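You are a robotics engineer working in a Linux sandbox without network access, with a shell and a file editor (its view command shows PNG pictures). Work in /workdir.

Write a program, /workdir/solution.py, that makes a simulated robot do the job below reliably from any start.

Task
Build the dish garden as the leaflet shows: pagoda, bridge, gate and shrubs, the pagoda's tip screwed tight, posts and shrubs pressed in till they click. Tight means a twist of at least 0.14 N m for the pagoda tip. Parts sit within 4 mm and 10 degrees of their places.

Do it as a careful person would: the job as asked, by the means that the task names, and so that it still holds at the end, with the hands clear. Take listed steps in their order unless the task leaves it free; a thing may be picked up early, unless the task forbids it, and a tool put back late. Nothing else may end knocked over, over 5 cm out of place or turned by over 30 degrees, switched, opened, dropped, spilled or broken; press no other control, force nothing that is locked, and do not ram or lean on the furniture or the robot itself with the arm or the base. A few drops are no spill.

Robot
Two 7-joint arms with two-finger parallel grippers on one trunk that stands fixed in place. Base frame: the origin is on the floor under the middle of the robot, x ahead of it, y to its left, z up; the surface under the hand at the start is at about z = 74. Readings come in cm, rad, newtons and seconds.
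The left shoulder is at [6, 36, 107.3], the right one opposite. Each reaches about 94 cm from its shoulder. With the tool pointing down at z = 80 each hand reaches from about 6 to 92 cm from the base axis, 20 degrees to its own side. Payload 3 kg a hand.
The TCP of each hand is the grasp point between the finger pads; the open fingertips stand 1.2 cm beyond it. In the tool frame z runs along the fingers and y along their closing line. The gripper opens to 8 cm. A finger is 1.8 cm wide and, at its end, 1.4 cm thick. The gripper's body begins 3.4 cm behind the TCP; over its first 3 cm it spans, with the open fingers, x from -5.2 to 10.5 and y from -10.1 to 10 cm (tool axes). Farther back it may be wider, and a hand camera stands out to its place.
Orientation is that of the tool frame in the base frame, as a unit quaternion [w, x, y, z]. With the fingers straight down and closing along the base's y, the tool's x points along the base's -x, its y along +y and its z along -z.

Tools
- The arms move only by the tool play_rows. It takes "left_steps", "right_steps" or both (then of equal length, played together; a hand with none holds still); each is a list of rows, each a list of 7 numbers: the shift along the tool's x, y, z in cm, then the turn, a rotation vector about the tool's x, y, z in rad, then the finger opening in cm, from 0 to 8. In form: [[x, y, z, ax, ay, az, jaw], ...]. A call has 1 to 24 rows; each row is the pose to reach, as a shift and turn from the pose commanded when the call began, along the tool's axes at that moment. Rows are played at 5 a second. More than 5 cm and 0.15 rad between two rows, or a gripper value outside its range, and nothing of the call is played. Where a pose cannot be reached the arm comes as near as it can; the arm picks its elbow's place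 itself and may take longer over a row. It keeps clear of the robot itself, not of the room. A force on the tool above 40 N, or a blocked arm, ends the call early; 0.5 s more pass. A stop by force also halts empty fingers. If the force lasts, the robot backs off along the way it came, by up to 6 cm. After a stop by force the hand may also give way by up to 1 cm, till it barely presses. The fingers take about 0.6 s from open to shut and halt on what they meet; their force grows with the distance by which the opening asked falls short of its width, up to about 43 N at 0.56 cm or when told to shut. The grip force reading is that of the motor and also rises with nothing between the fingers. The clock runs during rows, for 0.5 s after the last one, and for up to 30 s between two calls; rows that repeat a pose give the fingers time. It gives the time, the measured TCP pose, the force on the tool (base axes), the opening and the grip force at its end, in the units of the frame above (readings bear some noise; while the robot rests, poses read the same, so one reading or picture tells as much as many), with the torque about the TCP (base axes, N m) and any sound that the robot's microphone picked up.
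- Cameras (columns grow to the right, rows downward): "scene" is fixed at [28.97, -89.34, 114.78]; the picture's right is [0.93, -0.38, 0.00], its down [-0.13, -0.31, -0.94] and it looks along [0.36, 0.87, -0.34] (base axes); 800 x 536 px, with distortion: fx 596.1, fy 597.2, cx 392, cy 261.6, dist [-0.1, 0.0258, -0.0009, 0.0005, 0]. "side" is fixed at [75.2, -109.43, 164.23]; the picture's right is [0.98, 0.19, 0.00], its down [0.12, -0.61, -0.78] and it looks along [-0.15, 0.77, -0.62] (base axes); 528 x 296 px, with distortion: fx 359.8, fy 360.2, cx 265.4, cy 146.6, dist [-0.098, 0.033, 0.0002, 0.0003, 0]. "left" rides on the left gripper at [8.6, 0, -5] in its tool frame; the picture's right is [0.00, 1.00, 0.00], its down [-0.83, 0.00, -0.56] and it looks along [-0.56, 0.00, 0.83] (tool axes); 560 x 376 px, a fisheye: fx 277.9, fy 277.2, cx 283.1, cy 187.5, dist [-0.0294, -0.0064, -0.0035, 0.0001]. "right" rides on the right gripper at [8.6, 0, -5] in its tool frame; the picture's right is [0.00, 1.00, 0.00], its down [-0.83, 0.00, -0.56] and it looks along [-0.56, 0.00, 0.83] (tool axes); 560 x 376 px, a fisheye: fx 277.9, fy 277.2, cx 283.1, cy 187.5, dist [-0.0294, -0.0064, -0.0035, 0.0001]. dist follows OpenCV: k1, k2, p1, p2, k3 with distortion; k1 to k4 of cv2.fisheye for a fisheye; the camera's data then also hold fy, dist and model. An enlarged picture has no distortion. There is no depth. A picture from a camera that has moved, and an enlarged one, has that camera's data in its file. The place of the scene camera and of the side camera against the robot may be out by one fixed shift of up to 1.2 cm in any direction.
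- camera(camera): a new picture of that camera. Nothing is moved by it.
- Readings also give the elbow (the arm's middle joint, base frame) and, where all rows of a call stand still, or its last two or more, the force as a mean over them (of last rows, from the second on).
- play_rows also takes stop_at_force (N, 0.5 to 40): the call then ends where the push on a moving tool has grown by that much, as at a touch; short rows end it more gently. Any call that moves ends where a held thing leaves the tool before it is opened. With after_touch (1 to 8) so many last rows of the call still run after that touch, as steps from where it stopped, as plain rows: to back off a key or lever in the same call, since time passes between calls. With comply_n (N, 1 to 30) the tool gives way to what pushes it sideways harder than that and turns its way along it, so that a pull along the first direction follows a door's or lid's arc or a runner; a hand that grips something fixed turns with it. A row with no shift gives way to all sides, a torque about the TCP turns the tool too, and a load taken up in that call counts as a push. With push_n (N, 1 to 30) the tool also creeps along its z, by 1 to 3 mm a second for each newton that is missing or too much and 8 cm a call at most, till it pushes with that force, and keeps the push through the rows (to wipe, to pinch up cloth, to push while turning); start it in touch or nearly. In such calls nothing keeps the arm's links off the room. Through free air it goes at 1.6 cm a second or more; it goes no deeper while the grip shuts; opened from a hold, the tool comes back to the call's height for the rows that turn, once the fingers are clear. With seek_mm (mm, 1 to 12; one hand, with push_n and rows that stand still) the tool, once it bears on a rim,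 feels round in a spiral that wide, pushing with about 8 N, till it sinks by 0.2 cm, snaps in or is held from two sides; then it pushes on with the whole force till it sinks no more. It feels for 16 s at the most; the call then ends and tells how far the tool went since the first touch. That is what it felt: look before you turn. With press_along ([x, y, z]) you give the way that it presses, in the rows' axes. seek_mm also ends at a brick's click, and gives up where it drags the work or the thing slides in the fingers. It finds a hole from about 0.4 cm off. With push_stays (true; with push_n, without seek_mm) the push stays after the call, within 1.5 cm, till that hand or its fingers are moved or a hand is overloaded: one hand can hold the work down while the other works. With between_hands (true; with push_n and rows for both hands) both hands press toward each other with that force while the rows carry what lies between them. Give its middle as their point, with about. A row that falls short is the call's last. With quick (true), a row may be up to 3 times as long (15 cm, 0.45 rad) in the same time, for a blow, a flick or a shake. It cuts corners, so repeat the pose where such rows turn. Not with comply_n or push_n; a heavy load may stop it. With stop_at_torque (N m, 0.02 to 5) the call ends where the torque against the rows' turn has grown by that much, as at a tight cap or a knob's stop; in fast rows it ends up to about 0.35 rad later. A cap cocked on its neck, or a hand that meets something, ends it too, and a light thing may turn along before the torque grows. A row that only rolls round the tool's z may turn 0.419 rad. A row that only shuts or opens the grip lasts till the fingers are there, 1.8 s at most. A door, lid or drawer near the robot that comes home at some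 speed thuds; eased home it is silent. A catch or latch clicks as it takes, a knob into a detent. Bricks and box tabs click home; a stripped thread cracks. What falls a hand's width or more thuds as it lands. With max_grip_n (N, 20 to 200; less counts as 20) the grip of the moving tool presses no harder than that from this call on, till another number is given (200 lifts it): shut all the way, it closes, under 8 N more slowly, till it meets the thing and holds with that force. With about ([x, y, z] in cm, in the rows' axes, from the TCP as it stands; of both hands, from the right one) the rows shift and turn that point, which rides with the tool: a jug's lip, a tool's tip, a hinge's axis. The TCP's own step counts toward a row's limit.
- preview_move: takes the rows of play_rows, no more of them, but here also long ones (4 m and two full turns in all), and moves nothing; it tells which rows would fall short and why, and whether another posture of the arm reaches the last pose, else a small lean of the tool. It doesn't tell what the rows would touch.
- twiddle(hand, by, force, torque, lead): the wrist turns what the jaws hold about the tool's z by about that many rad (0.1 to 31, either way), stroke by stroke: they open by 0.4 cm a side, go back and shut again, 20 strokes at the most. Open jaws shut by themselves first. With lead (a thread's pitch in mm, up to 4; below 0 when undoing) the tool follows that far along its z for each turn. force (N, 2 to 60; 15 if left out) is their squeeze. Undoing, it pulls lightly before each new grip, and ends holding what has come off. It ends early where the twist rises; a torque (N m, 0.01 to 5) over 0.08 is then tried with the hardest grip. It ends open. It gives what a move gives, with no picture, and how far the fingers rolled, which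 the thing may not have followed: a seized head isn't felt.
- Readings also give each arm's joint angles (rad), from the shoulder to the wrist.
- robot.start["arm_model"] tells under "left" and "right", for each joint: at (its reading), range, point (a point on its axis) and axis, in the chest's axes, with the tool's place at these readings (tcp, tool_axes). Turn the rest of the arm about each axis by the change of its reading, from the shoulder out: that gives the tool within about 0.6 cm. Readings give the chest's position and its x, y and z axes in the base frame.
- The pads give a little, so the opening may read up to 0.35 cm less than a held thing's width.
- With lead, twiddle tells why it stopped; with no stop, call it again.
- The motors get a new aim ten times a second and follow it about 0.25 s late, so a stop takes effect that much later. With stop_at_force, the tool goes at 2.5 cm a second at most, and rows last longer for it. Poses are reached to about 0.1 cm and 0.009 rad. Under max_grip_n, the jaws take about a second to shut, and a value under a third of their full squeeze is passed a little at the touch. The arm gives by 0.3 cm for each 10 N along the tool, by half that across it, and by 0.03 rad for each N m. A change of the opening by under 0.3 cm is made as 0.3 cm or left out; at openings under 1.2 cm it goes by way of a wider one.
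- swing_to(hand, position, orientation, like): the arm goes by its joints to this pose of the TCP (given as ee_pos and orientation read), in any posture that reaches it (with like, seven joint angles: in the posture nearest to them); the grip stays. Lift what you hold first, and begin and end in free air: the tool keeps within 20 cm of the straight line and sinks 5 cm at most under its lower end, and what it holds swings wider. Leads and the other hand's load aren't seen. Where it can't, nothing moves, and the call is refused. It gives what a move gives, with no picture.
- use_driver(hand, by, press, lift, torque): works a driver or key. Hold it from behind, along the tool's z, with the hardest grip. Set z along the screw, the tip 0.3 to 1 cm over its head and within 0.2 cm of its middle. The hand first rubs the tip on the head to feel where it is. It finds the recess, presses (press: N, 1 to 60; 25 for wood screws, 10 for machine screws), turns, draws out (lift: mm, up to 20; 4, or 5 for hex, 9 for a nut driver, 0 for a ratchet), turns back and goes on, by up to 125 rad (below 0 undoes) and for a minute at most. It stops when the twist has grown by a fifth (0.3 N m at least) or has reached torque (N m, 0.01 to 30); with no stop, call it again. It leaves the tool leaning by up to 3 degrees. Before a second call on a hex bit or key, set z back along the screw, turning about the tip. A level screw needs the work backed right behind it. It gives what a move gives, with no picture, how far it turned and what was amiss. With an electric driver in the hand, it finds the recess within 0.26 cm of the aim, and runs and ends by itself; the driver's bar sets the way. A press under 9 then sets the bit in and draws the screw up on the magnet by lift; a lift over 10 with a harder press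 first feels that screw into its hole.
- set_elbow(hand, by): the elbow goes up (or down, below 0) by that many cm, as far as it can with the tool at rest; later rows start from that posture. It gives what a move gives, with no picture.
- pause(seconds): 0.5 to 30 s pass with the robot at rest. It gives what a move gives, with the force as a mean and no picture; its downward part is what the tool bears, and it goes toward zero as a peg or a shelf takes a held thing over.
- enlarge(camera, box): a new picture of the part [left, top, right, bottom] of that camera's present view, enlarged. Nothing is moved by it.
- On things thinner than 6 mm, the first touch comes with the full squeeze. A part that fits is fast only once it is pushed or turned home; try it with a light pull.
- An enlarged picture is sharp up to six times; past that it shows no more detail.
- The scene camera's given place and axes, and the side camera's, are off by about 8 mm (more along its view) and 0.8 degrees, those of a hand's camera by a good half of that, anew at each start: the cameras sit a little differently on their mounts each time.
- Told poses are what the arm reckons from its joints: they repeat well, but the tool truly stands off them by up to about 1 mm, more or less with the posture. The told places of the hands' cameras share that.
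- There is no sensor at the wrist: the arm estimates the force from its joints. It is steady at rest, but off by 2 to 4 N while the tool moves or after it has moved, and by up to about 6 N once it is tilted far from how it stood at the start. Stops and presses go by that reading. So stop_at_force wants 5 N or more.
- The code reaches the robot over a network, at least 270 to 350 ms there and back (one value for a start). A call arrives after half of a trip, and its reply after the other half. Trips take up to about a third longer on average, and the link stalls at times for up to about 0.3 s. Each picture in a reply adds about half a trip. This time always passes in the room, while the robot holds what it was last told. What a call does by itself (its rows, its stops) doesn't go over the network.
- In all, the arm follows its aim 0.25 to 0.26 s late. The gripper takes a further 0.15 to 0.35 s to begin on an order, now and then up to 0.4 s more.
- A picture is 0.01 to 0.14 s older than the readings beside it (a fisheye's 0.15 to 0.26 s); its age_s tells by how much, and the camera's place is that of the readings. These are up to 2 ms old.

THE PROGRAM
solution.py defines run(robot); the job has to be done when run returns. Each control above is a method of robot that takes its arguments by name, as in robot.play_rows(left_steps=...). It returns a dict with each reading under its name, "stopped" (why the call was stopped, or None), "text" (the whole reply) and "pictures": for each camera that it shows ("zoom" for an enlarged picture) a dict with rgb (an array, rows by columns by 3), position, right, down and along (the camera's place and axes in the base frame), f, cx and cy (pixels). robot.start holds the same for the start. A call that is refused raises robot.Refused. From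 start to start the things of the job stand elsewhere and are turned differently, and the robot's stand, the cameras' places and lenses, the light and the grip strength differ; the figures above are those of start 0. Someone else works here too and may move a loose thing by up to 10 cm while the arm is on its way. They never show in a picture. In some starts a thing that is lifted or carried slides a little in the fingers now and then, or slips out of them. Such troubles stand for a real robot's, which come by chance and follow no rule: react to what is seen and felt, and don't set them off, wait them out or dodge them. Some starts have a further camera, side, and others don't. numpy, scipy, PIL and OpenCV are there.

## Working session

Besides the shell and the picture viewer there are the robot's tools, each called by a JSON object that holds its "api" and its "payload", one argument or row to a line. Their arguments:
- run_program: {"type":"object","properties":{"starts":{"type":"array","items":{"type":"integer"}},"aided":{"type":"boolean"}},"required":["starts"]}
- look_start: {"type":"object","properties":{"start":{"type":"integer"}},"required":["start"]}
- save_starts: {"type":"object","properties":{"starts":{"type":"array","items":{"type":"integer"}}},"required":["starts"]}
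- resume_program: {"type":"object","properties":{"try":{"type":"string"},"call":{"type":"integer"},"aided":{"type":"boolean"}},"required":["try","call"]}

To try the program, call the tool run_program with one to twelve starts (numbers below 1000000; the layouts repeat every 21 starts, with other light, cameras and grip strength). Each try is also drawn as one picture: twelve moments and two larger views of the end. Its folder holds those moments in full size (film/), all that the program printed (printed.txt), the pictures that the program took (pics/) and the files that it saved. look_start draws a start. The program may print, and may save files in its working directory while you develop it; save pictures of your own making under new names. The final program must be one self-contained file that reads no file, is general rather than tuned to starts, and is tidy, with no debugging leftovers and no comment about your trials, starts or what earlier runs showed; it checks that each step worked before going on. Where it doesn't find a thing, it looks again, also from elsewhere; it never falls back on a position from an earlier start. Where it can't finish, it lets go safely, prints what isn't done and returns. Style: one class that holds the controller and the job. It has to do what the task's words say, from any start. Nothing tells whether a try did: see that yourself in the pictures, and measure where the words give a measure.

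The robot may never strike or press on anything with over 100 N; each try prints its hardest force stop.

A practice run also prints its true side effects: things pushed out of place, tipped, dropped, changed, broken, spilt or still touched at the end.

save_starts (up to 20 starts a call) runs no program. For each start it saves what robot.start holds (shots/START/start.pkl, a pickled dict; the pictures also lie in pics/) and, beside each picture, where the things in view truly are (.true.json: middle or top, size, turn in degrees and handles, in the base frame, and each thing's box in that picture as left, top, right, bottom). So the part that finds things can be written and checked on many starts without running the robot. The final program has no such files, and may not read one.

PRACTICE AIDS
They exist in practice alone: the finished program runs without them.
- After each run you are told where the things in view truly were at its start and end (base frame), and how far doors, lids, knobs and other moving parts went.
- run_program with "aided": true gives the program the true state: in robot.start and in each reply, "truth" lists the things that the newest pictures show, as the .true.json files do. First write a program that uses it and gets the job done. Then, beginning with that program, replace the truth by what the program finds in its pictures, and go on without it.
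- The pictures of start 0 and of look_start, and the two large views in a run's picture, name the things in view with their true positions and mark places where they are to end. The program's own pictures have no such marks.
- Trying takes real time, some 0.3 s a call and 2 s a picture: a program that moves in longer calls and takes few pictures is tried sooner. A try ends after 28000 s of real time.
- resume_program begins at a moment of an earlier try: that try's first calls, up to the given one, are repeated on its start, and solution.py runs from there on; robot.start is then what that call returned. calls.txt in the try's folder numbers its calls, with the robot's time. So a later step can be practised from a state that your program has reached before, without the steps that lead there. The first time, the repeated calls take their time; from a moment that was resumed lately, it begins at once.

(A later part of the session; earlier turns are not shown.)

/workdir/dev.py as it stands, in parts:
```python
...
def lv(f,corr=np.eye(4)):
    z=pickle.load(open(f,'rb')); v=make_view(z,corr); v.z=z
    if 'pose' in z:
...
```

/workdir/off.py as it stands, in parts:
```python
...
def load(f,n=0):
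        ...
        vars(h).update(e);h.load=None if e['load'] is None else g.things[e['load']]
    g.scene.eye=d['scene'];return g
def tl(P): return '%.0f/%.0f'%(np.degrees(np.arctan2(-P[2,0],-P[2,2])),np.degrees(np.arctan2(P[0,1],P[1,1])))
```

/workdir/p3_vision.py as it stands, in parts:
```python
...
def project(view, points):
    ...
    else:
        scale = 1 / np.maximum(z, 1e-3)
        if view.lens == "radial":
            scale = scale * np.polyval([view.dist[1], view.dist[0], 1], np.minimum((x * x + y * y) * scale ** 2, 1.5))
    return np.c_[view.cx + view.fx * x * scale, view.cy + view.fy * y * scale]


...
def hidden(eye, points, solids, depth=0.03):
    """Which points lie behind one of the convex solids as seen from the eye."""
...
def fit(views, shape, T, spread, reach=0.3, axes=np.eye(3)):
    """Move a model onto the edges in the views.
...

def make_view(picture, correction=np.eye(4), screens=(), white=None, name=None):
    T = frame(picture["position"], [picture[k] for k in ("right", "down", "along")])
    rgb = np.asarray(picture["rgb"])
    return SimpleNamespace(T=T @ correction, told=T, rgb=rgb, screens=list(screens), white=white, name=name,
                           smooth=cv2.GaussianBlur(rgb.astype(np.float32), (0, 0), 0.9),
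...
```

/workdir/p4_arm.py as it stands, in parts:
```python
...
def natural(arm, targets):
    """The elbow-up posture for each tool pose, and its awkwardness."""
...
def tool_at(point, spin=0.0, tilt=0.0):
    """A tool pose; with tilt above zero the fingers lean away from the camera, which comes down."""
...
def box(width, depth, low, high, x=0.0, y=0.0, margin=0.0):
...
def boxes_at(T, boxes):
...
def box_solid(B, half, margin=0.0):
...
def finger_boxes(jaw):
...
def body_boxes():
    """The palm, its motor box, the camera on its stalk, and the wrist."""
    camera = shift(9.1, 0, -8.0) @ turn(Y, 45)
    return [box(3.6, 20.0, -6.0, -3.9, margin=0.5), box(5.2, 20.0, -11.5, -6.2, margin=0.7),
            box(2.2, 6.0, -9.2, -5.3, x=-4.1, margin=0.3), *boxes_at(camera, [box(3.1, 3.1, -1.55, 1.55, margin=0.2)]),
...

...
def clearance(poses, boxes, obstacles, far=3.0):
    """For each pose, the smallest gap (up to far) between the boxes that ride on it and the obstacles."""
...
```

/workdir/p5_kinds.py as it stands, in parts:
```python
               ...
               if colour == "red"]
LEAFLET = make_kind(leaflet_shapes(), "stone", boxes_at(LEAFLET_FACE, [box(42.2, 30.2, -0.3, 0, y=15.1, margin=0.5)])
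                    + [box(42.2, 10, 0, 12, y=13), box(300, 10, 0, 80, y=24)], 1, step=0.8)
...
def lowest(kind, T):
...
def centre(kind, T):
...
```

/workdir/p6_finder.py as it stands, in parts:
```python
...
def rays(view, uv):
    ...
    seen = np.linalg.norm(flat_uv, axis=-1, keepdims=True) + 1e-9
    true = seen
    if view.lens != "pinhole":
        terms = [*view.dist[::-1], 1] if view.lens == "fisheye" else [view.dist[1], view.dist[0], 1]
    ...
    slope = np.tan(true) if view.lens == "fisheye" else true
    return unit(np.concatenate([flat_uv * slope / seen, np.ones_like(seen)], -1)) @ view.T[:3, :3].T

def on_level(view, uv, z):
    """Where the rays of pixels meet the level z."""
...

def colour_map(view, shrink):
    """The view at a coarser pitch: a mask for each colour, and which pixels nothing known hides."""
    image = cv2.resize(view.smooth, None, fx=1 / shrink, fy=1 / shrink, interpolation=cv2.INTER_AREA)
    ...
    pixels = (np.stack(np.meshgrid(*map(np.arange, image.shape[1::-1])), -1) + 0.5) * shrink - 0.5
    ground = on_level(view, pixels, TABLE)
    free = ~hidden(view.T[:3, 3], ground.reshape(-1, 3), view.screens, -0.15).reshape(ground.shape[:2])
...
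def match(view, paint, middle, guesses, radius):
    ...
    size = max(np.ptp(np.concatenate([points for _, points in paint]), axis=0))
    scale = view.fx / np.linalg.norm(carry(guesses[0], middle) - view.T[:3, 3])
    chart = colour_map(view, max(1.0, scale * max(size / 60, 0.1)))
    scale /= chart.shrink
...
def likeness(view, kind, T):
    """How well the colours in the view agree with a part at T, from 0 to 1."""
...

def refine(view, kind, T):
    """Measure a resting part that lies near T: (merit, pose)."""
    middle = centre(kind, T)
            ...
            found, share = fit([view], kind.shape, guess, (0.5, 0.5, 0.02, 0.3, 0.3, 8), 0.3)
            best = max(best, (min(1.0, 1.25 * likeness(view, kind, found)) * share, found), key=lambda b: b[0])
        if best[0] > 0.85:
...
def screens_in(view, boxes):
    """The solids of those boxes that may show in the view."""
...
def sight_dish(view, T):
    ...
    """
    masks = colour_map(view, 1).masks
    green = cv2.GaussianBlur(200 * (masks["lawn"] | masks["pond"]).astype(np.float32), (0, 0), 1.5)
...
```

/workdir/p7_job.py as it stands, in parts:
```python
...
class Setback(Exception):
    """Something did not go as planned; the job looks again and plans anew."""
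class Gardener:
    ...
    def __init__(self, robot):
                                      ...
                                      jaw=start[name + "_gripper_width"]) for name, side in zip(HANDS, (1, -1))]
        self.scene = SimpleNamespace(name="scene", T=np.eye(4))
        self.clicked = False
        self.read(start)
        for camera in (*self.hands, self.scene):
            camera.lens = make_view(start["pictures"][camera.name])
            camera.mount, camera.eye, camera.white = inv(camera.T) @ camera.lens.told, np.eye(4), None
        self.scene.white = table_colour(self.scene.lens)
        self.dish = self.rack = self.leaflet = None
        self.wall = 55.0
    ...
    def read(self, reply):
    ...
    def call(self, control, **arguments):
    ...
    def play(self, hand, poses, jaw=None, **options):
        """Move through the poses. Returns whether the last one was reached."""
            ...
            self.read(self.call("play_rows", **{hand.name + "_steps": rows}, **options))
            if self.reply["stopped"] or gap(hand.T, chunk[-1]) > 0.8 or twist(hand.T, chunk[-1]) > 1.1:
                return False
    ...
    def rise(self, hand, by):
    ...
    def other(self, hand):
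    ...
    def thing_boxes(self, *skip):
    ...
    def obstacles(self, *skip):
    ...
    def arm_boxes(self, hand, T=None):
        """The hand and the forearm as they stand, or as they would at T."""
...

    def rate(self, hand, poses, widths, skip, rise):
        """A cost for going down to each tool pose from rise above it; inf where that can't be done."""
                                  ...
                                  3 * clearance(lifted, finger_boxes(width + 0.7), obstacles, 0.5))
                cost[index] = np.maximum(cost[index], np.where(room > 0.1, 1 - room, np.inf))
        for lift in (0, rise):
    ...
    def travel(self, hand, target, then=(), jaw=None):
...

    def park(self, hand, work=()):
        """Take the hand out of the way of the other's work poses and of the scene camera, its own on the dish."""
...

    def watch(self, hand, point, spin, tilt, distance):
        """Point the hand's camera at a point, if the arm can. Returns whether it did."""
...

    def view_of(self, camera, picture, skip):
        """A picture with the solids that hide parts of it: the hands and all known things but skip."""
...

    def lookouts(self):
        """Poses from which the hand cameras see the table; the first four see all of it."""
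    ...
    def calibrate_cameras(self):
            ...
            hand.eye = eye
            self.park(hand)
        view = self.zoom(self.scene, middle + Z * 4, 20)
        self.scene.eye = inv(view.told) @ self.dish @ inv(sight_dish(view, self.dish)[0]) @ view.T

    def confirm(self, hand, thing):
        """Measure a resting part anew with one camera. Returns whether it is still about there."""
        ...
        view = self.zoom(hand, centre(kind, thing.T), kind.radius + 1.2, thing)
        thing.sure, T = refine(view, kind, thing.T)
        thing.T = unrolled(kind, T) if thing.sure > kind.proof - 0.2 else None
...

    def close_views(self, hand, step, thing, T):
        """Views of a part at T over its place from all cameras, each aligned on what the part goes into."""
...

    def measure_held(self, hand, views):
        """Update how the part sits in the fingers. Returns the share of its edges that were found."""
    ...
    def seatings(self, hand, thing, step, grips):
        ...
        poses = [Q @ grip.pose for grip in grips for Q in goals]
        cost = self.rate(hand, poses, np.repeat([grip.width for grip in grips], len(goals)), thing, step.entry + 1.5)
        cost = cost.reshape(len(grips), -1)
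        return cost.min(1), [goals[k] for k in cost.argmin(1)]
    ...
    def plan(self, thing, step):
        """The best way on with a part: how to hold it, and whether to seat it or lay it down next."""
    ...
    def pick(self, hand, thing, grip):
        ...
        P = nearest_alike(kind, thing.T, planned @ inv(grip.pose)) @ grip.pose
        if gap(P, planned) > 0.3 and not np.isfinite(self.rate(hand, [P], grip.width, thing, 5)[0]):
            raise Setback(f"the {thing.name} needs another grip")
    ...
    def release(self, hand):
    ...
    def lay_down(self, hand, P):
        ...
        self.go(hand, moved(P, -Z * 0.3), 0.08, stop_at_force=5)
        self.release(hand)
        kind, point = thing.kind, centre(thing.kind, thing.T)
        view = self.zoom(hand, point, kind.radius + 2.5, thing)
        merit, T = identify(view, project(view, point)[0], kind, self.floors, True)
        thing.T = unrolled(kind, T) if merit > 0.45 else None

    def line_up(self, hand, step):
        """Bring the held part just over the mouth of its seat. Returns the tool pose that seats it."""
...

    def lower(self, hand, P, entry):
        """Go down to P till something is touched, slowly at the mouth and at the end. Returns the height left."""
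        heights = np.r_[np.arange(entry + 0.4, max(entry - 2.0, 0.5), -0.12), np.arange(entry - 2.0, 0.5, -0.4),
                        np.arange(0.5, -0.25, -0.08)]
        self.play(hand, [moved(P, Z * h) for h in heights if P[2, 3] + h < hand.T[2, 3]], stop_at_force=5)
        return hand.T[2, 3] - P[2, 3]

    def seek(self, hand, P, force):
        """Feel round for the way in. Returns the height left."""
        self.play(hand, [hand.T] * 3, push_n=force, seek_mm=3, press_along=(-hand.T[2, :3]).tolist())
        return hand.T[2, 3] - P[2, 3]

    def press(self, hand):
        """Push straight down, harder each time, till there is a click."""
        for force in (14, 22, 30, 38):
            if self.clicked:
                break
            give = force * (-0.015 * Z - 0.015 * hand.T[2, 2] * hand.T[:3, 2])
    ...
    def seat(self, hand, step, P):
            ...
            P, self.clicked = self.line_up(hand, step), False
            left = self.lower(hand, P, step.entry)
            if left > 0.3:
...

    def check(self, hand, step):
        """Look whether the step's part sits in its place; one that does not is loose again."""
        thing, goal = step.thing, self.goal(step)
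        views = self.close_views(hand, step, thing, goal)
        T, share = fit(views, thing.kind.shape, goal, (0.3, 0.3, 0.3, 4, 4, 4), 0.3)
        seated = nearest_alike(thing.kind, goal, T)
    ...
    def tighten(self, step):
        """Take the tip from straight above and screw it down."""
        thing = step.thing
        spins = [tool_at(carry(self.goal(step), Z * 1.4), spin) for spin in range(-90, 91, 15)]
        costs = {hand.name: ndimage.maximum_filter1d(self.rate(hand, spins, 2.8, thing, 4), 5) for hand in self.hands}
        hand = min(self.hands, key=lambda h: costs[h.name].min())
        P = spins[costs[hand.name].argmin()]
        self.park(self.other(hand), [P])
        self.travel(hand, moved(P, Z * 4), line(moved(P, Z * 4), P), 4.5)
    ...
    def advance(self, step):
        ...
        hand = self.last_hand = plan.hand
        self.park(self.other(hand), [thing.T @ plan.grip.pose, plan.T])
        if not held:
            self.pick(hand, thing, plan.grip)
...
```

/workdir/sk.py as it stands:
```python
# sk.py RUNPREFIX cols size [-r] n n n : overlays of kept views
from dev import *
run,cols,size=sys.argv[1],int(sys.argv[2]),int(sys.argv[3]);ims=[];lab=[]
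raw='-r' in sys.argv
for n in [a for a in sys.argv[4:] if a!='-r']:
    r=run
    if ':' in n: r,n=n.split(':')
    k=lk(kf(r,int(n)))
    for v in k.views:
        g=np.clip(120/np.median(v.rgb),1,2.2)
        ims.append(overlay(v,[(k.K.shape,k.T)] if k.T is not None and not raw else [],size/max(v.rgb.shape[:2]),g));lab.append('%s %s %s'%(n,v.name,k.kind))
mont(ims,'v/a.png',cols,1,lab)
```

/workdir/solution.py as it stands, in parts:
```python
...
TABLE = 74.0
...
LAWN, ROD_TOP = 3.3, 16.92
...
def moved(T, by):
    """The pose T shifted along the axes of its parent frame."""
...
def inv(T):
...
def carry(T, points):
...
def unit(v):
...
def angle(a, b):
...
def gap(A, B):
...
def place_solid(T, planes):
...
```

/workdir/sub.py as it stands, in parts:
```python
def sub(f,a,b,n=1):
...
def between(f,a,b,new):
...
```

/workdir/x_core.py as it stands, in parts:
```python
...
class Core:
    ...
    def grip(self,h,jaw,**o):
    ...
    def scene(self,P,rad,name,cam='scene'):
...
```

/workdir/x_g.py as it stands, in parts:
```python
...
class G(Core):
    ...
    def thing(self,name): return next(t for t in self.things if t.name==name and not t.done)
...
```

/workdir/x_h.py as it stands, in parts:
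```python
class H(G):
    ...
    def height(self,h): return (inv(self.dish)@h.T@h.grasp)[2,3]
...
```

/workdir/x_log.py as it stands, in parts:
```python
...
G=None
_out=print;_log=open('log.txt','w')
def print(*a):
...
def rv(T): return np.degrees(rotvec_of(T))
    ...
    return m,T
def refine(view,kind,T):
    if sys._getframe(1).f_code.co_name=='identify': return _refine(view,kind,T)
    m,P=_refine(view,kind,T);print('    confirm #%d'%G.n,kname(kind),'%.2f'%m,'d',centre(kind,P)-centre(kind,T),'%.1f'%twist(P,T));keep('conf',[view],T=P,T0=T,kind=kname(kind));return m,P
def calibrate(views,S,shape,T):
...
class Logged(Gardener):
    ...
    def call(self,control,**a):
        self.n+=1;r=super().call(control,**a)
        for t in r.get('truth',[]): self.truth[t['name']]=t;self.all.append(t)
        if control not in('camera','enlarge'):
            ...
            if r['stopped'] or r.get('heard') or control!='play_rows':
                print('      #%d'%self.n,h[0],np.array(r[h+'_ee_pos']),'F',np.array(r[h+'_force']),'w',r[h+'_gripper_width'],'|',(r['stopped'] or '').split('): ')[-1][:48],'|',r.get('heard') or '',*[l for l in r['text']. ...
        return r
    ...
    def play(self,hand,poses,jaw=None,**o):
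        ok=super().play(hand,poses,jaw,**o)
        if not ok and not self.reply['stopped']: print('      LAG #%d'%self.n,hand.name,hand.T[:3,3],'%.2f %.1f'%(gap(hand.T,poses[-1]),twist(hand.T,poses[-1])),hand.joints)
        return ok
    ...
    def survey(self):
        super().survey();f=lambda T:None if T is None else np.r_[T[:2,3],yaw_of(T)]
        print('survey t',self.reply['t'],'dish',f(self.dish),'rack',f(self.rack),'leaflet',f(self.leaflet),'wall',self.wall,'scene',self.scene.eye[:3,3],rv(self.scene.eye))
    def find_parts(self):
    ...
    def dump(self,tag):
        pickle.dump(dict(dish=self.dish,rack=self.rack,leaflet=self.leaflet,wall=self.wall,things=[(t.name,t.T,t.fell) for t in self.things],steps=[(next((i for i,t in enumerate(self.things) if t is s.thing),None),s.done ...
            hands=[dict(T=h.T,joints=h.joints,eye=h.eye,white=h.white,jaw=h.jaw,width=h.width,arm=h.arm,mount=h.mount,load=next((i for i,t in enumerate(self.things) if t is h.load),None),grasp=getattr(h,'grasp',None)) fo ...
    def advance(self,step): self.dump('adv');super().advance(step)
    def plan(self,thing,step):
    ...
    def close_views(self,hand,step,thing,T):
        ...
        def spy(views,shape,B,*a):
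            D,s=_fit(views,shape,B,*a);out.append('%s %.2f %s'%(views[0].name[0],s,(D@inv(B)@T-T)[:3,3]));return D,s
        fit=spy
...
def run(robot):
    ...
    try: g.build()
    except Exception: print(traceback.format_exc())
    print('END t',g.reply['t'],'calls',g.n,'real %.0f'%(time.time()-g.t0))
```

View /workdir/v/a.png

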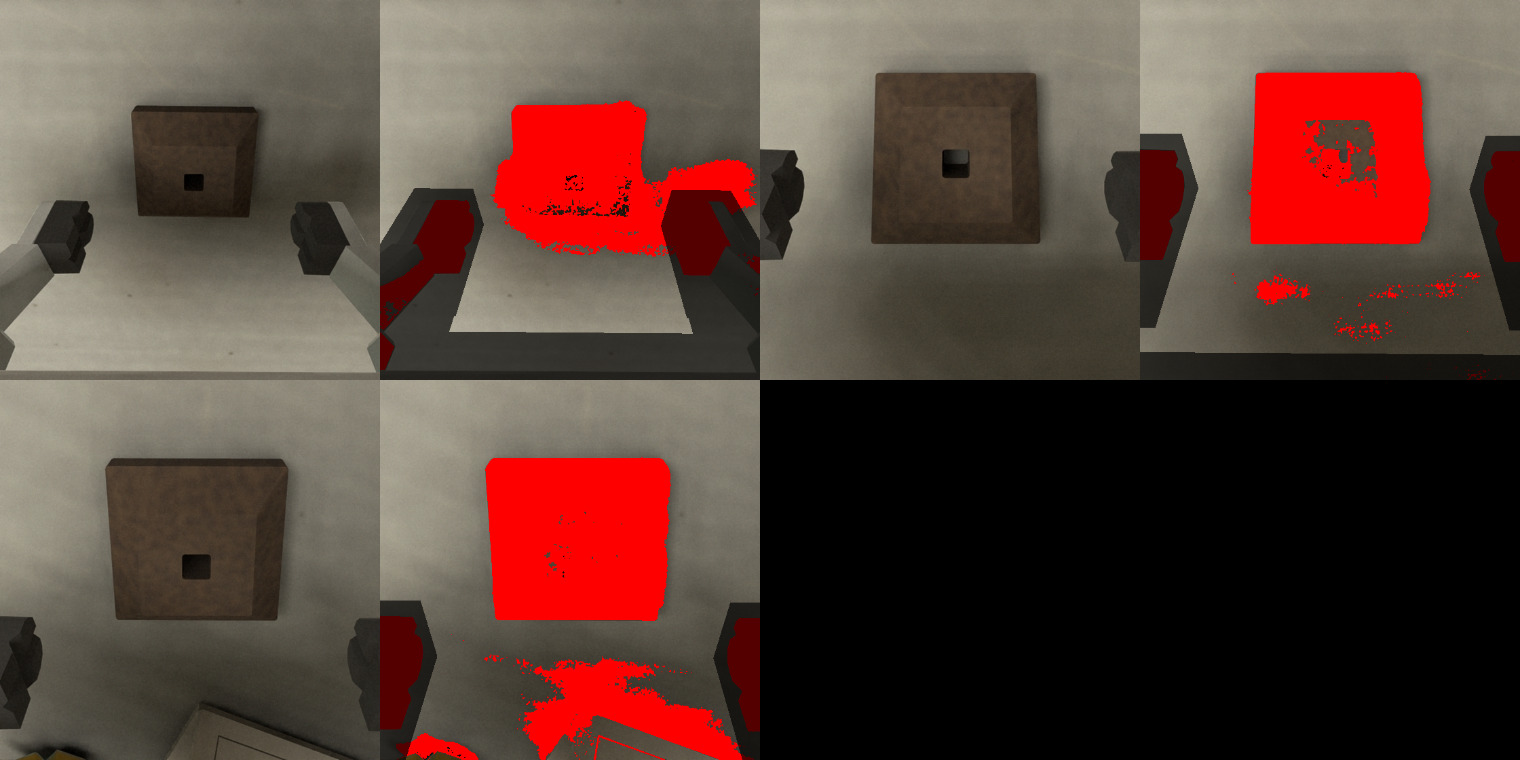

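```bash
cd /workdir && python3 - <<'E'
from sub import *
# finder
sub('p6_finder.py','''def colour_map(view, shrink):
    """The view at a coarser pitch: a mask for each colour, and which pixels nothing known hides."""''','''def colour_map(view, shrink=1, level=TABLE + 0.5):
    """The view at a coarser pitch: a mask for each colour, and where nothing known hides the level."""''')
sub('p6_finder.py','ground = on_level(view, pixels, TABLE)','ground = on_level(view, pixels, level)')
sub('p6_finder.py','''    scale = view.fx / np.linalg.norm(carry(guesses[0], middle) - view.T[:3, 3])
    chart = colour_map(view, max(1.0, scale * max(size / 60, 0.1)))''','''    scale = view.fx / np.linalg.norm(carry(guesses[0], middle) - view.T[:3, 3])
    chart = colour_map(view, max(1.0, scale * max(size / 60, 0.1)), carry(guesses[0], middle)[2])''')
sub('p6_finder.py','''def refine(view, kind, T):
    """Measure a resting part that lies near T: (merit, pose)."""''','''def refine(view, kind, T, trust=0.0):
    """Measure a resting part that lies near T: (merit, pose). With trust, its colours count for less."""''')
sub('p6_finder.py','(min(1.0, 1.25 * likeness(','(min(1.0, trust + 1.25 * likeness(')
sub('p6_finder.py','colour_map(view, 1)','colour_map(view)',0)
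sub('p7_job.py','colour_map(view, 1)','colour_map(view)',0)
sub('p4_arm.py','box(3.6, 20.0, -6.0, -3.9, margin=0.5), box(5.2, 20.0, -11.5','box(3.6, 19.3, -6.0, -3.9, margin=0.5), box(5.2, 19.1, -11.5')
sub('p5_kinds.py','y=15.1, margin=0.5)','y=15.1, margin=0.2)')
between('p7_job.py','        self.scene = Simple','        self.dish = self.rack','''        self.clicked = False
        self.read(start)
        for hand in self.hands:
            hand.lens = make_view(start["pictures"][hand.name])
            hand.mount, hand.eye, hand.white = inv(hand.T) @ hand.lens.told, np.eye(4), None
''')
sub('p7_job.py','''            if self.reply["stopped"] or gap(''','''            if hand.load and "left the tool" in str(self.reply["stopped"]):
                self.play(hand, [hand.T] * 5)
                raise Setback(f"the {hand.load.name} shifted in the fingers")
            if self.reply["stopped"] or gap(''')
between('p7_job.py','    def park(','    def watch(','''    def park(self, hand, work=(), focus=None):
        """Take the hand out of the way of the other's work poses, to where it sees the focus at the last of them."""
        focus = carry(self.dish, Z * LAWN) if focus is None else focus
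        busy = [self.arm_boxes(self.other(hand), T) for T in work]
        solids = [box_solid(*b) for b in self.thing_boxes(self.other(hand).load) + (busy[-1] if busy else [])]
        sight, spots = focus + np.outer((0.3, 1, 2), Z), []
        for x, y, z in ((44, 34, 102), (40, 18, 102), (54, 40, 102), (30, 32, 104), (38, 40, 116), (22, 42, 116)):
            toward = focus - (x, hand.side * y, z)
            T = tool_at(focus - toward, np.degrees(np.arctan2(toward[1], toward[0])), min(36, angle(-Z, toward) - 40))
            room = clearance([np.eye(4)], self.arm_boxes(hand, T), sum(busy, self.obstacles(hand.load)), 5)[0]
            covered = hidden((T @ hand.mount)[:3, 3], sight, solids).mean()
            sideways = abs(unit(toward) @ work[-1][:3, 1]) if busy else 0
            spots.append((0.15 * len(spots) + 2 * covered - 0.5 * sideways - room + natural(hand.arm, [T])[1][0] / 2, T))
        self.travel(hand, min(spots, key=lambda spot: spot[0])[1], jaw=None if hand.load else 0.0)

''')
between('p7_job.py','    def view_of(','    def lookouts(','''    def view_of(self, hand, picture, skip):
        """A picture with the solids that hide parts of it: the hands and all known things but skip."""
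        boxes = boxes_at(hand.T, finger_boxes(hand.width + 0.2) + body_boxes()[:1]) + self.arm_boxes(self.other(hand))
        view = make_view(picture, hand.eye, hand.white, hand.name)
        view.screens = screens_in(view, boxes + self.thing_boxes(*skip))
        return view

    def photo(self, hand, *skip):
        return self.view_of(hand, self.call("camera", camera=hand.name)["pictures"][hand.name], skip)

    def zoom(self, hand, point, radius, *skip):
        """An enlarged view of what lies within radius of the point."""
        lens = hand.lens
        lens.T = hand.T @ hand.mount @ hand.eye
        size = np.array(lens.rgb.shape[1::-1])
        half = np.clip(lens.fx * radius / np.linalg.norm(point - lens.T[:3, 3]), size[0] / 12, size[1] / 2 - 2)
        middle = np.clip(project(lens, point)[0], half + 1, size - half - 1)
        reply = self.call("enlarge", camera=hand.name, box=[int(v) for v in (*(middle - half), *(middle + half))])
        return self.view_of(hand, reply["pictures"]["zoom"], skip)

''')
sub('p3_vision.py','correction=np.eye(4), screens=(), white=None','correction=np.eye(4), white=None')
sub('p3_vision.py','screens=list(screens)','screens=[]')
between('p3_vision.py','    else:\n        scale = 1 / np.maximum(z, 1e-3)','    return np.c_[view.cx','    else:\n        scale = 1 / np.maximum(z, 1e-3)\n')
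between('p6_finder.py','    true = seen\n','    return unit(np.concatenate([flat_uv','''    slope = seen
    if view.lens == "fisheye":
        for _ in range(6):
            slope = np.minimum(seen / np.polyval([*view.dist[::-1], 1], slope ** 2), 1.3)
        slope = np.tan(slope)
''')
between('p7_job.py','            self.park(hand)\n        view = self.zoom(self.scene','    def confirm(','\n')
sub('p7_job.py','thing.sure, T = refine(view, kind, thing.T)','thing.sure, T = refine(view, kind, thing.T, 0.3)')
between('p7_job.py','    def close_views(','    def measure_held(','''    def move_dish(self, T):
        for step in self.steps:
            if step.thing:
                step.thing.T = T @ inv(self.dish) @ step.thing.T
        self.dish = T

    def close_views(self, hand, step, thing, T):
        """Both hands' views of a part at T over its place, each aligned on what the part goes into."""
        base, kind, _, goal = self.base(step)
        point = centre(thing.kind, T)
        reach = (point[2] - min(goal[2, 3], TABLE + LAWN + 3)) / 2
        views = [self.zoom(hand, point, thing.kind.radius + 3, thing, base),
                 self.zoom(self.other(hand), point - Z * reach, reach + thing.kind.radius + 2, thing, base)]
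        covered = [SimpleNamespace(**{**vars(view), "screens": view.screens + screens_in(view, boxes_at(T, thing.kind.boxes))})
                   for view in views]
        if base is None:
            self.move_dish(fit(covered, kind.shape, self.dish, (0.1, 0.1, 0.005, 0.01, 0.01, 0.2), 0.3)[0])
        B, aligned = self.base(step)[2], []
        for view, same in zip(views, covered):
            seen, share = fit([same], kind.shape, B, (0.15, 0.15, 0.15, 0.1, 0.1, 0.3), 0.2)
            view.screens += [place_solid(B, planes) for planes in kind.shape.solids]
            if share > 0.45:
                view.T = B @ inv(seen) @ view.T
            if share > 0.45 or view is views[0]:
                aligned.append(view)
        return aligned

''')
# planning hysteresis
sub('p7_job.py','def rate(self, hand, poses, widths, skip, rise):','def rate(self, hand, poses, widths, skip, rise, need=0.1):')
sub('p7_job.py','np.where(room > 0.1, 1 - room, np.inf)','np.where(room > need, 1 - room, np.inf)')
sub('p7_job.py','''        cost = self.rate(hand, poses, np.repeat([grip.width for grip in grips], len(goals)), thing, step.entry + 1.5)
''','''        widths = np.repeat([grip.width for grip in grips], len(goals))
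        cost = self.rate(hand, poses, widths, thing, step.entry + 1.5, -0.1 if hand.load is thing else 0.1)
''')
sub('p7_job.py','self.rate(hand, [P], grip.width, thing, 5)[0]','self.rate(hand, [P], grip.width, thing, 5, -0.1)[0]')
between('p7_job.py','        self.release(hand)\n        kind, point','    def line_up(','''        self.release(hand)
        thing.T = moved(thing.T, Z * (TABLE - lowest(thing.kind, thing.T)))
        thing.fell = not self.confirm(hand, thing)

''')
between('p7_job.py','    def lower(','    def seek(','''    def lower(self, hand, P, entry):
        """Go down to P, slowly at the mouth and at the end, till the way is barred. Returns the height left.

        The force reading is rough, so a stop counts only if it comes twice at one height.
        """
        heights = np.r_[np.arange(entry + 0.4, max(entry - 2.0, 0.6), -0.12), np.arange(entry - 2.0, 0.6, -0.4),
                        np.arange(0.6, -0.75, -0.08)]
        left = np.inf
        for force in (5, 5.5, 6, 7, 8, 8, 9, 9):
            rows = [moved(P, Z * h) for h in heights if P[2, 3] + h < hand.T[2, 3]]
            free = self.play(hand, rows, stop_at_force=force)
            left, before = hand.T[2, 3] - P[2, 3], left
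            if free or before - left < 0.15:
                break
        return left

''')
between('p7_job.py','            left = self.lower(hand, P, step.entry)','    def check(','''            left, home = self.lower(hand, P, step.entry), min(0.6, 0.1 + step.entry / 2.5)
            if left > max(home, step.entry - 2.2):
                left = self.seek(hand, P, 8)
                left = self.lower(hand, P, step.entry) if left > step.entry - 2.2 > home or left > 1.5 else left
            if -0.5 < left < home and (not step.clicks or self.press(hand)):
                step.thing = thing
                self.release(hand)
                return
            self.rise(hand, step.entry + 1.0 - left)
        raise Setback(f"the {thing.name} does not go in")

''')
sub('p7_job.py','''left = self.lower(hand, P, step.entry) if left > step.entry - 2.2 > home or left > 1.5 else left''','''left = self.lower(hand, P, step.entry) if home < left < step.entry - 2.2 else left''')
sub('p7_job.py','''        thing, goal = step.thing, self.goal(step)
        views = self.close_views(hand, step, thing, goal)
''','''        thing = step.thing
        views, goal = self.close_views(hand, step, thing, thing.T), self.goal(step)
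''')
sub('p7_job.py','''        self.park(self.other(hand), [thing.T @ plan.grip.pose, plan.T])
''','''        lift = Z * (step.entry + 0.5) * (plan.then == "seat")
        self.park(self.other(hand), [thing.T @ plan.grip.pose, plan.T, moved(plan.T, lift)], self.goal(step)[:3, 3] + lift)
''')
sub('p7_job.py','self.park(self.other(hand), [P])','self.park(self.other(hand), [P], thing.T[:3, 3])')
# log
sub('x_log.py',",'scene',self.scene.eye[:3,3],rv(self.scene.eye))",")")
sub('x_log.py',",scene=self.scene.eye)",")")
sub('off.py',"g.scene.eye=d['scene'];","")
sub('x_log.py',"def refine(view,kind,T):","def refine(view,kind,T,trust=0.):")
sub('x_log.py',"m,P=_refine(view,kind,T);","m,P=_refine(view,kind,T,trust);")
sub('x_log.py',"out.append('%s %.2f %s'%(views[0].name[0],s,","out.append('%s %.2f %s'%(views[0].name[0] if len(views)==1 else 'D',s,")
sub('x_log.py',"    def advance(self,step): self.dump('adv');super().advance(step)","""    fails=0;laststep=None
    def advance(self,step):
        self.dump('adv')
        if step is not self.laststep: self.laststep=step;self.fails=0;self.advs=0
        self.advs+=1
        if self.fails>=5 or self.advs>14: raise RuntimeError('debug abort at '+step.name)
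        try: super().advance(step)
        except Setback: self.fails+=1;raise""")
sub('x_log.py',"        for t in r.get('truth'","        _txt.write('#%d %s %s\\n%s\\n'%(self.n,control,{k:v for k,v in a.items() if 'steps' not in k},r['text']));_txt.flush()\n        for t in r.get('truth'")
sub('x_log.py',"_out=print;","_txt=open('text.txt','w');_out=print;")
sub('x_log.py',"    except Exception: print(traceback.format_exc())","    except RuntimeError as e: print('Trace',e)\n    except Exception: print(traceback.format_exc()[-700:].join(['Trace ','']))")
sub('x_log.py',"        if not ok and not self.reply['stopped']:","        if not ok and not self.reply['stopped'] and 'seek_mm' not in o:")
sub('x_log.py',"(r['stopped'] or '').split('): ')[-1][:48]","(r['stopped'] or '').split('): ')[-1].replace('the force on the tool changed by as much as was','stop')[:48].split(' asked')[0]")
E
sed -i 's/v=make_view(z,corr)/v=make_view(z,corr)/' dev.py; python3 build.py x_log.py; python3 -m pyflakes solution.py 2>/dev/null | head; grep -n "scene" p*.py
```

```text
(no output)
```

{"api": "run_program", "payload": {
  "starts": [1,2,4,6],
  "aided": true
}}

```text
start 1: the program ran to its end; ended at 997 s after 370 calls; force stops 0; side effects: none; picture: runs/034_start1/film.png
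truly, at the start (base frame, cm): garden dish middle [69.0, -2.8, 82.4], turned -89.0 degrees; pagoda plinth middle [78.0, -35.0, 75.7], turned -6.0 degrees; large roof middle [68.3, -28.0, 75.0], turned 139.0 degrees; large storey middle [77.9, -43.6, 74.9], turned 61.0 degrees; medium roof middle [60.0, -53.1, 74.9], turned -151.0 degrees; small storey middle [65.4, -41.1, 74.8], turned 113.0 degrees; small roof middle [82.7, -54.6, 74.8], turned 101.0 degrees; bridge railing middle [74.5, 33.0, 78.0], turned -90.0 degrees; bridge railing middle [74.5, 22.0, 78.0], turned -90.0 degrees; bridge deck middle [47.0, -22.8, 75.2], turned -139.0 degrees; gate lintel middle [49.0, 4.8, 74.7], turned -50.0 degrees; pagoda tip middle [44.2, -4.3, 75.1], turned 42.0 degrees; gate post middle [67.5, 31.5, 79.2], turned 90.0 degrees; gate post middle [67.5, 25.5, 79.2], turned 90.0 degrees; green shrub middle [86.3, 45.5, 75.9], turned -161.0 degrees; red shrub middle [54.3, 20.5, 75.9], turned -49.0 degrees
truly, at the end (base frame, cm): garden dish middle [68.8, -3.0, 82.4], turned -90.0 degrees; pagoda plinth middle [72.8, -11.4, 78.9], turned -180.0 degrees; large roof middle [72.8, -11.4, 81.6], turned -90.0 degrees; large storey middle [72.8, -11.5, 83.6], turned -90.0 degrees; medium roof middle [72.8, -11.5, 85.4], turned 0.0 degrees; small storey middle [72.8, -11.4, 87.2], turned -180.0 degrees; small roof middle [72.7, -11.4, 88.8], turned -90.0 degrees; bridge railing middle [63.7, -2.0, 80.7], turned -90.0 degrees; bridge railing middle [67.1, -2.1, 80.2], turned 90.0 degrees; bridge deck middle [65.4, -2.0, 78.4], turned -90.0 degrees; gate lintel middle [49.0, 4.8, 74.7], turned -50.0 degrees; pagoda tip middle [72.8, -11.5, 91.5], turned -79.0 degrees; gate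 post middle [67.5, 31.5, 79.2], turned 90.0 degrees; gate post middle [67.5, 25.5, 79.2], turned 90.0 degrees; green shrub middle [86.3, 45.5, 75.9], turned -161.0 degrees; red shrub middle [52.8, 18.1, 77.1], turned 40.0 degrees
Trying again: the red shrub does not sit in its place.
Trying again: the red shrub is no longer where it was.
Trying again: the red shrub can't be reached.
Trying again: the red shrub can't be reached.
Trying again: the red shrub can't be reached.
Trace debug abort at red shrub
END t 993.3 calls 370 real 1022

start 2: the program ran to its end; ended at 529 s after 227 calls; force stops 0; side effects: none; picture: runs/034_start2/film.png
truly, at the start (base frame, cm): garden dish middle [71.0, 2.0, 82.4], turned -90.0 degrees; pagoda plinth middle [76.1, -21.5, 75.7], turned -169.0 degrees; large roof middle [40.0, -13.3, 75.0], turned -158.0 degrees; large storey middle [56.2, -19.8, 74.9], turned -44.0 degrees; medium roof middle [51.1, -5.9, 74.9], turned -145.0 degrees; small storey middle [69.8, -30.4, 74.8], turned 38.0 degrees; small roof middle [87.6, -31.2, 74.8], turned -106.0 degrees; bridge railing middle [74.5, 38.0, 78.0], turned -90.0 degrees; bridge railing middle [74.5, 27.0, 78.0], turned -90.0 degrees; bridge deck middle [56.5, 32.8, 75.2], turned 74.0 degrees; gate lintel middle [51.5, 15.2, 74.7], turned -8.0 degrees; pagoda tip middle [65.7, -16.4, 75.1], turned -164.0 degrees; gate post middle [67.5, 36.5, 79.2], turned 90.0 degrees; gate post middle [67.5, 30.5, 79.2], turned 90.0 degrees; green shrub middle [66.6, 50.2, 75.9], turned -24.0 degrees; red shrub middle [89.5, 28.6, 75.9], turned 172.0 degrees
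truly, at the end (base frame, cm): garden dish middle [71.0, 2.0, 82.4], turned -90.0 degrees; pagoda plinth middle [75.1, -6.5, 78.9], turned -180.0 degrees; large roof middle [75.0, -6.5, 81.6], turned 90.0 degrees; large storey middle [75.1, -6.5, 83.6], turned -180.0 degrees; medium roof middle [75.0, -6.4, 85.4], turned 0.0 degrees; small storey middle [75.0, -6.4, 87.2], turned -90.0 degrees; small roof middle [75.0, -6.5, 88.8], turned -90.0 degrees; bridge railing middle [74.5, 38.0, 78.0], turned -90.0 degrees; bridge railing middle [74.5, 27.0, 78.0], turned -90.0 degrees; bridge deck middle [56.5, 32.8, 75.2], turned 74.0 degrees; gate lintel middle [51.5, 15.2, 74.7], turned -8.0 degrees; pagoda tip middle [65.7, -16.4, 75.1], turned -164.0 degrees; gate post middle [67.5, 36.5, 79.2], turned 90.0 degrees; gate post middle [67.5, 30.5, 79.2], turned 90.0 degrees; green shrub middle [66.6, 50.2, 75.9], turned -24.0 degrees; red shrub middle [89.5, 28.6, 75.9], turned 172.0 degrees
Trying again: the small roof is no longer where it was.
Trying again: the tip can't be reached.
Trying again: the tip can't be reached.
Trying again: the tip can't be reached.
Trying again: the tip can't be reached.
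Trying again: the tip can't be reached.
Trace debug abort at tip
END t 527.7 calls 227 real 542

start 4: the program ran to its end; ended at 463 s after 204 calls; force stops 0; side effects: none; picture: runs/034_start4/film.png
truly, at the start (base frame, cm): garden dish middle [68.5, 3.6, 82.4], turned -83.0 degrees; pagoda plinth middle [52.6, -37.5, 75.7], turned -32.0 degrees; large roof middle [78.6, -25.3, 75.0], turned 115.0 degrees; large storey middle [51.8, -23.1, 74.9], turned -42.0 degrees; medium roof middle [67.8, -29.5, 74.9], turned -96.0 degrees; small storey middle [57.6, -20.9, 74.8], turned 0.0 degrees; small roof middle [72.3, -37.7, 74.8], turned 148.0 degrees; bridge railing middle [71.9, 41.1, 78.0], turned -81.0 degrees; bridge railing middle [73.5, 30.2, 78.0], turned -81.0 degrees; bridge deck middle [49.3, -9.1, 75.2], turned -83.0 degrees; gate lintel middle [42.7, 3.5, 74.7], turned 3.0 degrees; pagoda tip middle [91.0, -26.9, 75.1], turned -90.0 degrees; gate post middle [65.2, 38.6, 79.2], turned 99.0 degrees; gate post middle [66.1, 32.6, 79.2], turned 99.0 degrees; green shrub middle [48.5, 23.2, 75.9], turned 165.0 degrees; red shrub middle [94.3, 29.2, 75.9], turned -16.0 degrees
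truly, at the end (base frame, cm): garden dish middle [68.5, 3.6, 82.4], turned -83.0 degrees; pagoda plinth middle [73.5, -4.3, 78.9], turned -83.0 degrees; large roof middle [73.5, -4.3, 81.6], turned -83.0 degrees; large storey middle [73.5, -4.4, 83.6], turned -83.0 degrees; medium roof middle [73.5, -4.3, 85.4], turned -173.0 degrees; small storey middle [73.6, -4.3, 87.2], turned 97.0 degrees; small roof middle [73.5, -4.4, 88.8], turned 7.0 degrees; bridge railing middle [71.9, 41.1, 78.0], turned -81.0 degrees; bridge railing middle [73.5, 30.2, 78.0], turned -81.0 degrees; bridge deck middle [49.3, -9.1, 75.2], turned -83.0 degrees; gate lintel middle [42.7, 3.5, 74.7], turned 3.0 degrees; pagoda tip middle [91.0, -26.9, 75.1], turned -90.0 degrees; gate post middle [65.2, 38.6, 79.2], turned 99.0 degrees; gate post middle [66.1, 32.6, 79.2], turned 99.0 degrees; green shrub middle [48.5, 23.2, 75.9], turned 165.0 degrees; red shrub middle [94.3, 29.2, 75.9], turned -16.0 degrees
Trying again: the tip can't be reached.
Trying again: the tip can't be reached.
Trying again: the tip can't be reached.
Trying again: the tip can't be reached.
Trying again: the tip can't be reached.
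Trace debug abort at tip
END t 461.2 calls 204 real 477

start 6: the program ran to its end; ended at 1208 s after 459 calls; force stops 0; side effects: garden rail1 is still touched; garden rail2 is still touched; picture: runs/034_start6/film.png
truly, at the start (base frame, cm): garden dish middle [71.0, -1.2, 82.4], turned -89.0 degrees; pagoda plinth middle [70.1, -44.9, 75.7], turned 112.0 degrees; large roof middle [44.7, -39.5, 75.0], turned -86.0 degrees; large storey middle [75.4, -31.0, 74.9], turned -108.0 degrees; medium roof middle [63.7, -31.2, 74.9], turned 16.0 degrees; small storey middle [71.9, -37.7, 74.8], turned -122.0 degrees; small roof middle [78.3, -37.2, 74.8], turned 155.0 degrees; bridge railing middle [74.5, 33.0, 78.0], turned -90.0 degrees; bridge railing middle [74.5, 22.0, 78.0], turned -90.0 degrees; bridge deck middle [48.9, -22.2, 75.2], turned -119.0 degrees; gate lintel middle [78.4, 47.6, 74.7], turned -110.0 degrees; pagoda tip middle [59.6, -23.0, 75.1], turned -143.0 degrees; gate post middle [67.5, 31.5, 79.2], turned 90.0 degrees; gate post middle [67.5, 25.5, 79.2], turned 90.0 degrees; green shrub middle [90.3, 21.4, 75.9], turned 164.0 degrees; red shrub middle [54.9, 23.9, 75.9], turned -1.0 degrees
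truly, at the end (base frame, cm): garden dish middle [71.0, -1.2, 82.4], turned -89.0 degrees; pagoda plinth middle [75.1, -9.6, 78.9], turned 1.0 degrees; large roof middle [75.2, -9.6, 81.6], turned -89.0 degrees; large storey middle [75.2, -9.6, 83.6], turned 91.0 degrees; medium roof middle [75.2, -9.6, 85.4], turned -89.0 degrees; small storey middle [75.1, -9.6, 87.2], turned 2.0 degrees; small roof middle [75.1, -9.6, 88.8], turned 1.0 degrees; bridge railing middle [69.0, -1.1, 84.3], turned -88.0 degrees; bridge railing middle [69.1, -0.5, 80.2], turned 92.0 degrees; bridge deck middle [67.5, -0.4, 78.4], turned -89.0 degrees; gate lintel middle [78.4, 47.6, 74.7], turned -110.0 degrees; pagoda tip middle [75.2, -9.6, 91.5], turned -98.0 degrees; gate post middle [67.5, 31.5, 79.2], turned 90.0 degrees; gate post middle [67.5, 25.5, 79.2], turned 90.0 degrees; green shrub middle [90.3, 21.4, 75.9], turned 164.0 degrees; red shrub middle [54.9, 23.9, 75.9], turned -1.0 degrees
Trying again: the plinth slipped out of the fingers.
Trying again: the large roof is no longer where it was.
Trying again: the small storey slipped out of the fingers.
Trying again: the small storey slipped out of the fingers.
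Trying again: the railing does not sit in its place.
Trying again: the left hand did not get to its place.
Trying again: the left hand did not get to its place.
Trying again: the railing does not go in.
Trying again: the railing does not go in.
Trace debug abort at railing
END t 1208.2 calls 459 real 1590
```

```bash
cd /workdir; grep -v "ident\|reg \|  plan " runs/034_start1/log.txt | cut -c1-170 | sed -n '/tip plan/,$p' | head -90
```

```text
== #210 t516 tip plan 0.67 right w2.1 -28/-42 seat 62/-120  0.4s
    confirm #213 tip 1.00 d [-0.01  0.01  0.  ] 0.4
    held #218 0.99 w 2.12 d(tool) [ 0.04  0.12 -0.05] [-0.33  0.12  0.61]
    held #222 1.00 w 2.12 d(tool) [-0.18 -0.05  0.14] [-0.17 -0.03  0.33] r 1.00 l 1.00
      #227 r [ 73.23 -12.05  92.19] F [ 0.8 -1.4 -0.3] w 2.12 | stop | 
      #228 r [ 73.23 -12.14  92.17] F [ 1.2 -1.8 -0.8] w 2.12 | stop | 
    lower left 0.97 [ 0.05 -0.06]
      #229 r [ 73.04 -11.93  91.27] F [1.8 0.1 0.2] w 2.12 | it sank and bears again, or is held from two sid |  the right tool went since the first touch: [-0.19, 0.22, 
    seek left 0.07 [-0.14  0.15]
      #236 r [ 72.81 -11.49  91.16] F [ 0.9 -0.9  1. ] w 3.2 |  |  fingers rolled: 18.85
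      #237 r [ 72.79 -11.58  91.14] F [0.6 0.2 0.9] w 3.2 | the twist at the wrist rose to the torque |  fingers rolled: 0.035
    check #241 0.99 like 0.83 [-0.06 -0.03 -0.24] [0.19 0.58 0.19]
== #241 t663 deck plan 0.10 right w5.0 -15/-41 seat -15/-90  0.2s
    confirm #244 deck 1.00 d [-0.02  0.05  0.01] 0.1
    held #249 1.00 w 5.0 d(tool) [ 0.01  0.14 -0.01] [-0.03  0.11  0.11]
    held #252 0.99 w 5.0 d(tool) [-0.02 -0.04 -0.03] [-0.06  0.02  0.12] r 1.00 l 0.98
      #254 r [65.37 -1.9  78.85] F [0.5 0.4 1.2] w 5.0 | stop | 
      #255 r [65.34 -1.95 78.84] F [ 0.6 -0.3  0.9] w 5.0 | stop | 
    lower left -0.03 [-0.02  0.01]
    check #259 1.00 like 0.92 [-0.02 -0.03 -0.02] [ 0.09 -0.03  0.14]
== #259 t700 railing plan 0.58 left w0.5 15/90 seat 15/90  0.1s
== #259 t700 railing plan 0.36 left w0.5 -28/90 seat -28/-90  0.1s
    confirm #262 railing 1.00 d [0.01 0.01 0.  ] 0.1
    held #267 1.00 w 0.5 d(tool) [ 0.03  0.   -0.1 ] [ 0.04  0.24 -0.02]
    held #271 0.95 w 0.5 d(tool) [-0.14  0.02 -0.09] [-0.01 -1.49  0.21] l 0.96 r 0.95
      #274 l [66.95 -2.05 81.47] F [ 0.7 -0.1  0. ] w 0.5 | stop | 
      #275 l [67.   -2.07 81.45] F [-0.6 -0.2 -0.7] w 0.5 | stop | 
    lower left 0.18 [ 0.04 -0.04]
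    check #279 0.99 like 0.95 [ 0.15 -0.1   0.05] [-1.6  -0.12 -0.3 ]
== #279 t746 railing plan 0.58 left w0.5 15/90 seat 15/90  0.1s
    confirm #283 railing 1.00 d [0.02 0.21 0.  ] 0.1
    held #288 0.97 w 0.5 d(tool) [ 0.28 -0.02 -0.16] [ 0.14  0.98 -0.01]
    held #291 0.92 w 0.5 d(tool) [-0.18 -0.04  0.04] [ 0.03 -1.45 -0.08] l 0.94 r 0.91
      #296 l [63.57 -0.3  82.55] F [ 0.2  0.  -0.6] w 0.5 | stop | 
      #297 l [63.59 -0.31 82.57] F [0.6 0.2 0.1] w 0.5 | stop | 
    lower left 1.22 [0.01 0.01]
      #298 l [63.75 -0.02 81.78] F [-0.7 -0.2  0.7] w 0.5 | it sank and bears again, or is held from two sid |  the left tool went since the first touch: [0.1, 0.33, -0.8
    seek left 0.43 [0.17 0.3 ]
    check #302 0.87 like 0.78 [-0.09 -0.    0.04] [-0.51 -0.5  -0.29]
== #302 t794 red shrub plan 2.30 left w3.8 -53/139 seat 37/105  0.4s
    confirm #305 red shrub 0.96 d [-0.14 -0.04 -0.  ] 0.1
    held #310 0.97 w 4.0 d(tool) [ 0.03 -0.09  0.03] [ 0.36 -0.11 -0.27]
    held #314 0.96 w 4.0 d(tool) [ 0.1   0.05 -0.14] [ 0.09 -0.49 -0.07] l 0.95 r 0.96
      #319 l [74.58 -0.99 80.52] F [ 1.  -0.2  0.8] w 4.0 | stop | 
      #320 l [74.53 -0.98 80.52] F [0.7 1.6 0.2] w 4.0 | stop | 
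    lower left 0.21 [-0.    0.02]
      #324 l [74.56 -0.95 80.35] F [ 5.3 -1.4 -1.9] w 4.0 |  | snap
    press True calls 4 [ 0.03  0.03 -0.17]
    check #328 0.92 like 0.12 [-0.06  0.03 -0.02] [-0.02 -0.24  0.05]
Trying again: the red shrub does not sit in its place.
  find_parts #338 [('red shrub', np.float64(0.48))]
== #338 t893 red shrub plan 3.42 left w1.2 -15/153 rest -15/30 [36.56 15.83 75.89] 1.7s
    confirm #342 red shrub 0.33 d [-0.98 -0.53 -0.  ] 20.5
Trying again: the red shrub is no longer where it was.
  find_parts #353 [('red shrub', np.float64(0.42))]
== #353 t948 red shrub plan 3.73 left w3.8 0/135 rest -0/0 [48.07 20.38 75.89] 1.9s
    confirm #356 red shrub 0.48 d [-1.37 -1.23  0.  ] 2.9
      #360 l [74.07 -1.71 83.22] F [-0.2  0.7  0.3] w 3.86 |  | pop
    held #361 0.84 w 3.86 d(tool) [ 0.12 -0.01 -0.09] [ 1.38 -2.38 -0.89]
      #363 l [48.12 20.38 77.19] F [ 1.5  1.7 -0.9] w 3.86 | stop | 
      #364 l [48.13 20.38 77.19] F [ 1.6  1.4 -1.4] w 3.86 | stop | 
    confirm #367 red shrub 0.13 d [ 1.29 -1.28 -0.  ] 5.6
  find_parts #370 []
== #370 t993 red shrub plan inf 1.2s
Trying again: the red shrub can't be reached.
== #370 t993 red shrub plan inf 1.2s
Trying again: the red shrub can't be reached.
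== #370 t993 red shrub plan inf 1.2s
Trying again: the red shrub can't be reached.
Trace debug abort at red shrub
END t 993.3 calls 370 real 1022
```

```bash
cd /workdir && grep "reg \|held #222\|held #291\|== " runs/034_start1/log.txt | cut -c1-150 | sed -n '/small roof plan/,$p' | head -24; python3 sk.py 034_start1 4 400 222 291 302 328
```

```text
== #190 t468 small roof plan 0.32 right w3.6 15/-11 seat 15/180  0.1s
    reg D 0.99 [ 0.06 -0.04 -0.  ] | r 1.00 [-0.02 -0.03 -0.02] | l 0.99 [ 0.    0.05 -0.01]
    reg D 0.98 [-0.02 -0.03 -0.  ] | r 0.99 [-0.02 -0.02 -0.02] | l 0.97 [-0.01  0.09 -0.  ]
== #210 t516 tip plan 0.67 right w2.1 -28/-42 seat 62/-120  0.4s
    reg D 1.00 [-0.01  0.06 -0.  ] | r 0.92 [-0.03 -0.02 -0.02] | l 1.00 [0.01 0.06 0.01]
    held #222 1.00 w 2.12 d(tool) [-0.18 -0.05  0.14] [-0.17 -0.03  0.33] r 1.00 l 1.00
    reg D 0.99 [-0.02  0.02  0.  ] | r 0.99 [-0.03  0.04 -0.04] | l 0.99 [0.02 0.04 0.02]
== #241 t663 deck plan 0.10 right w5.0 -15/-41 seat -15/-90  0.2s
    reg D 0.97 [-0.04  0.04  0.  ] | r 1.00 [ 0.   -0.02  0.01] | l 0.99 [-0.    0.07 -0.  ]
    reg D 0.98 [ 0.01  0.02 -0.  ] | r 1.00 [ 0.01 -0.02  0.01] | l 0.99 [-0.03  0.06  0.01]
== #259 t700 railing plan 0.58 left w0.5 15/90 seat 15/90  0.1s
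== #259 t700 railing plan 0.36 left w0.5 -28/90 seat -28/-90  0.1s
    reg l 0.98 [-0.04 -0.04 -0.  ] | r 0.90 [0.01 0.03 0.02]
    reg l 1.00 [ 0.01  0.05 -0.02] | r 0.88 [ 0.03 -0.    0.02]
== #279 t746 railing plan 0.58 left w0.5 15/90 seat 15/90  0.1s
    reg l 0.93 [ 0.03 -0.07  0.05] | r 0.86 [ 0.04 -0.01  0.02]
    held #291 0.92 w 0.5 d(tool) [-0.18 -0.04  0.04] [ 0.03 -1.45 -0.08] l 0.94 r 0.91
    reg l 0.90 [ 0.12 -0.08 -0.  ] | r 0.82 [ 0.12 -0.04  0.03]
== #302 t794 red shrub plan 2.30 left w3.8 -53/139 seat 37/105  0.4s
    reg D 0.87 [-0.01  0.12  0.  ] | l 0.96 [ 0.01  0.08 -0.11] | r 0.98 [ 0.01 -0.01  0.03]
    reg D 0.93 [0.   0.02 0.  ] | l 0.97 [ 0.01  0.03 -0.09] | r 0.98 [-0.   -0.02  0.03]
== #338 t893 red shrub plan 3.42 left w1.2 -15/153 rest -15/30 [36.56 15.83 75.89] 1.7s
== #353 t948 red shrub plan 3.73 left w3.8 0/135 rest -0/0 [48.07 20.38 75.89] 1.9s
== #370 t993 red shrub plan inf 1.2s
```

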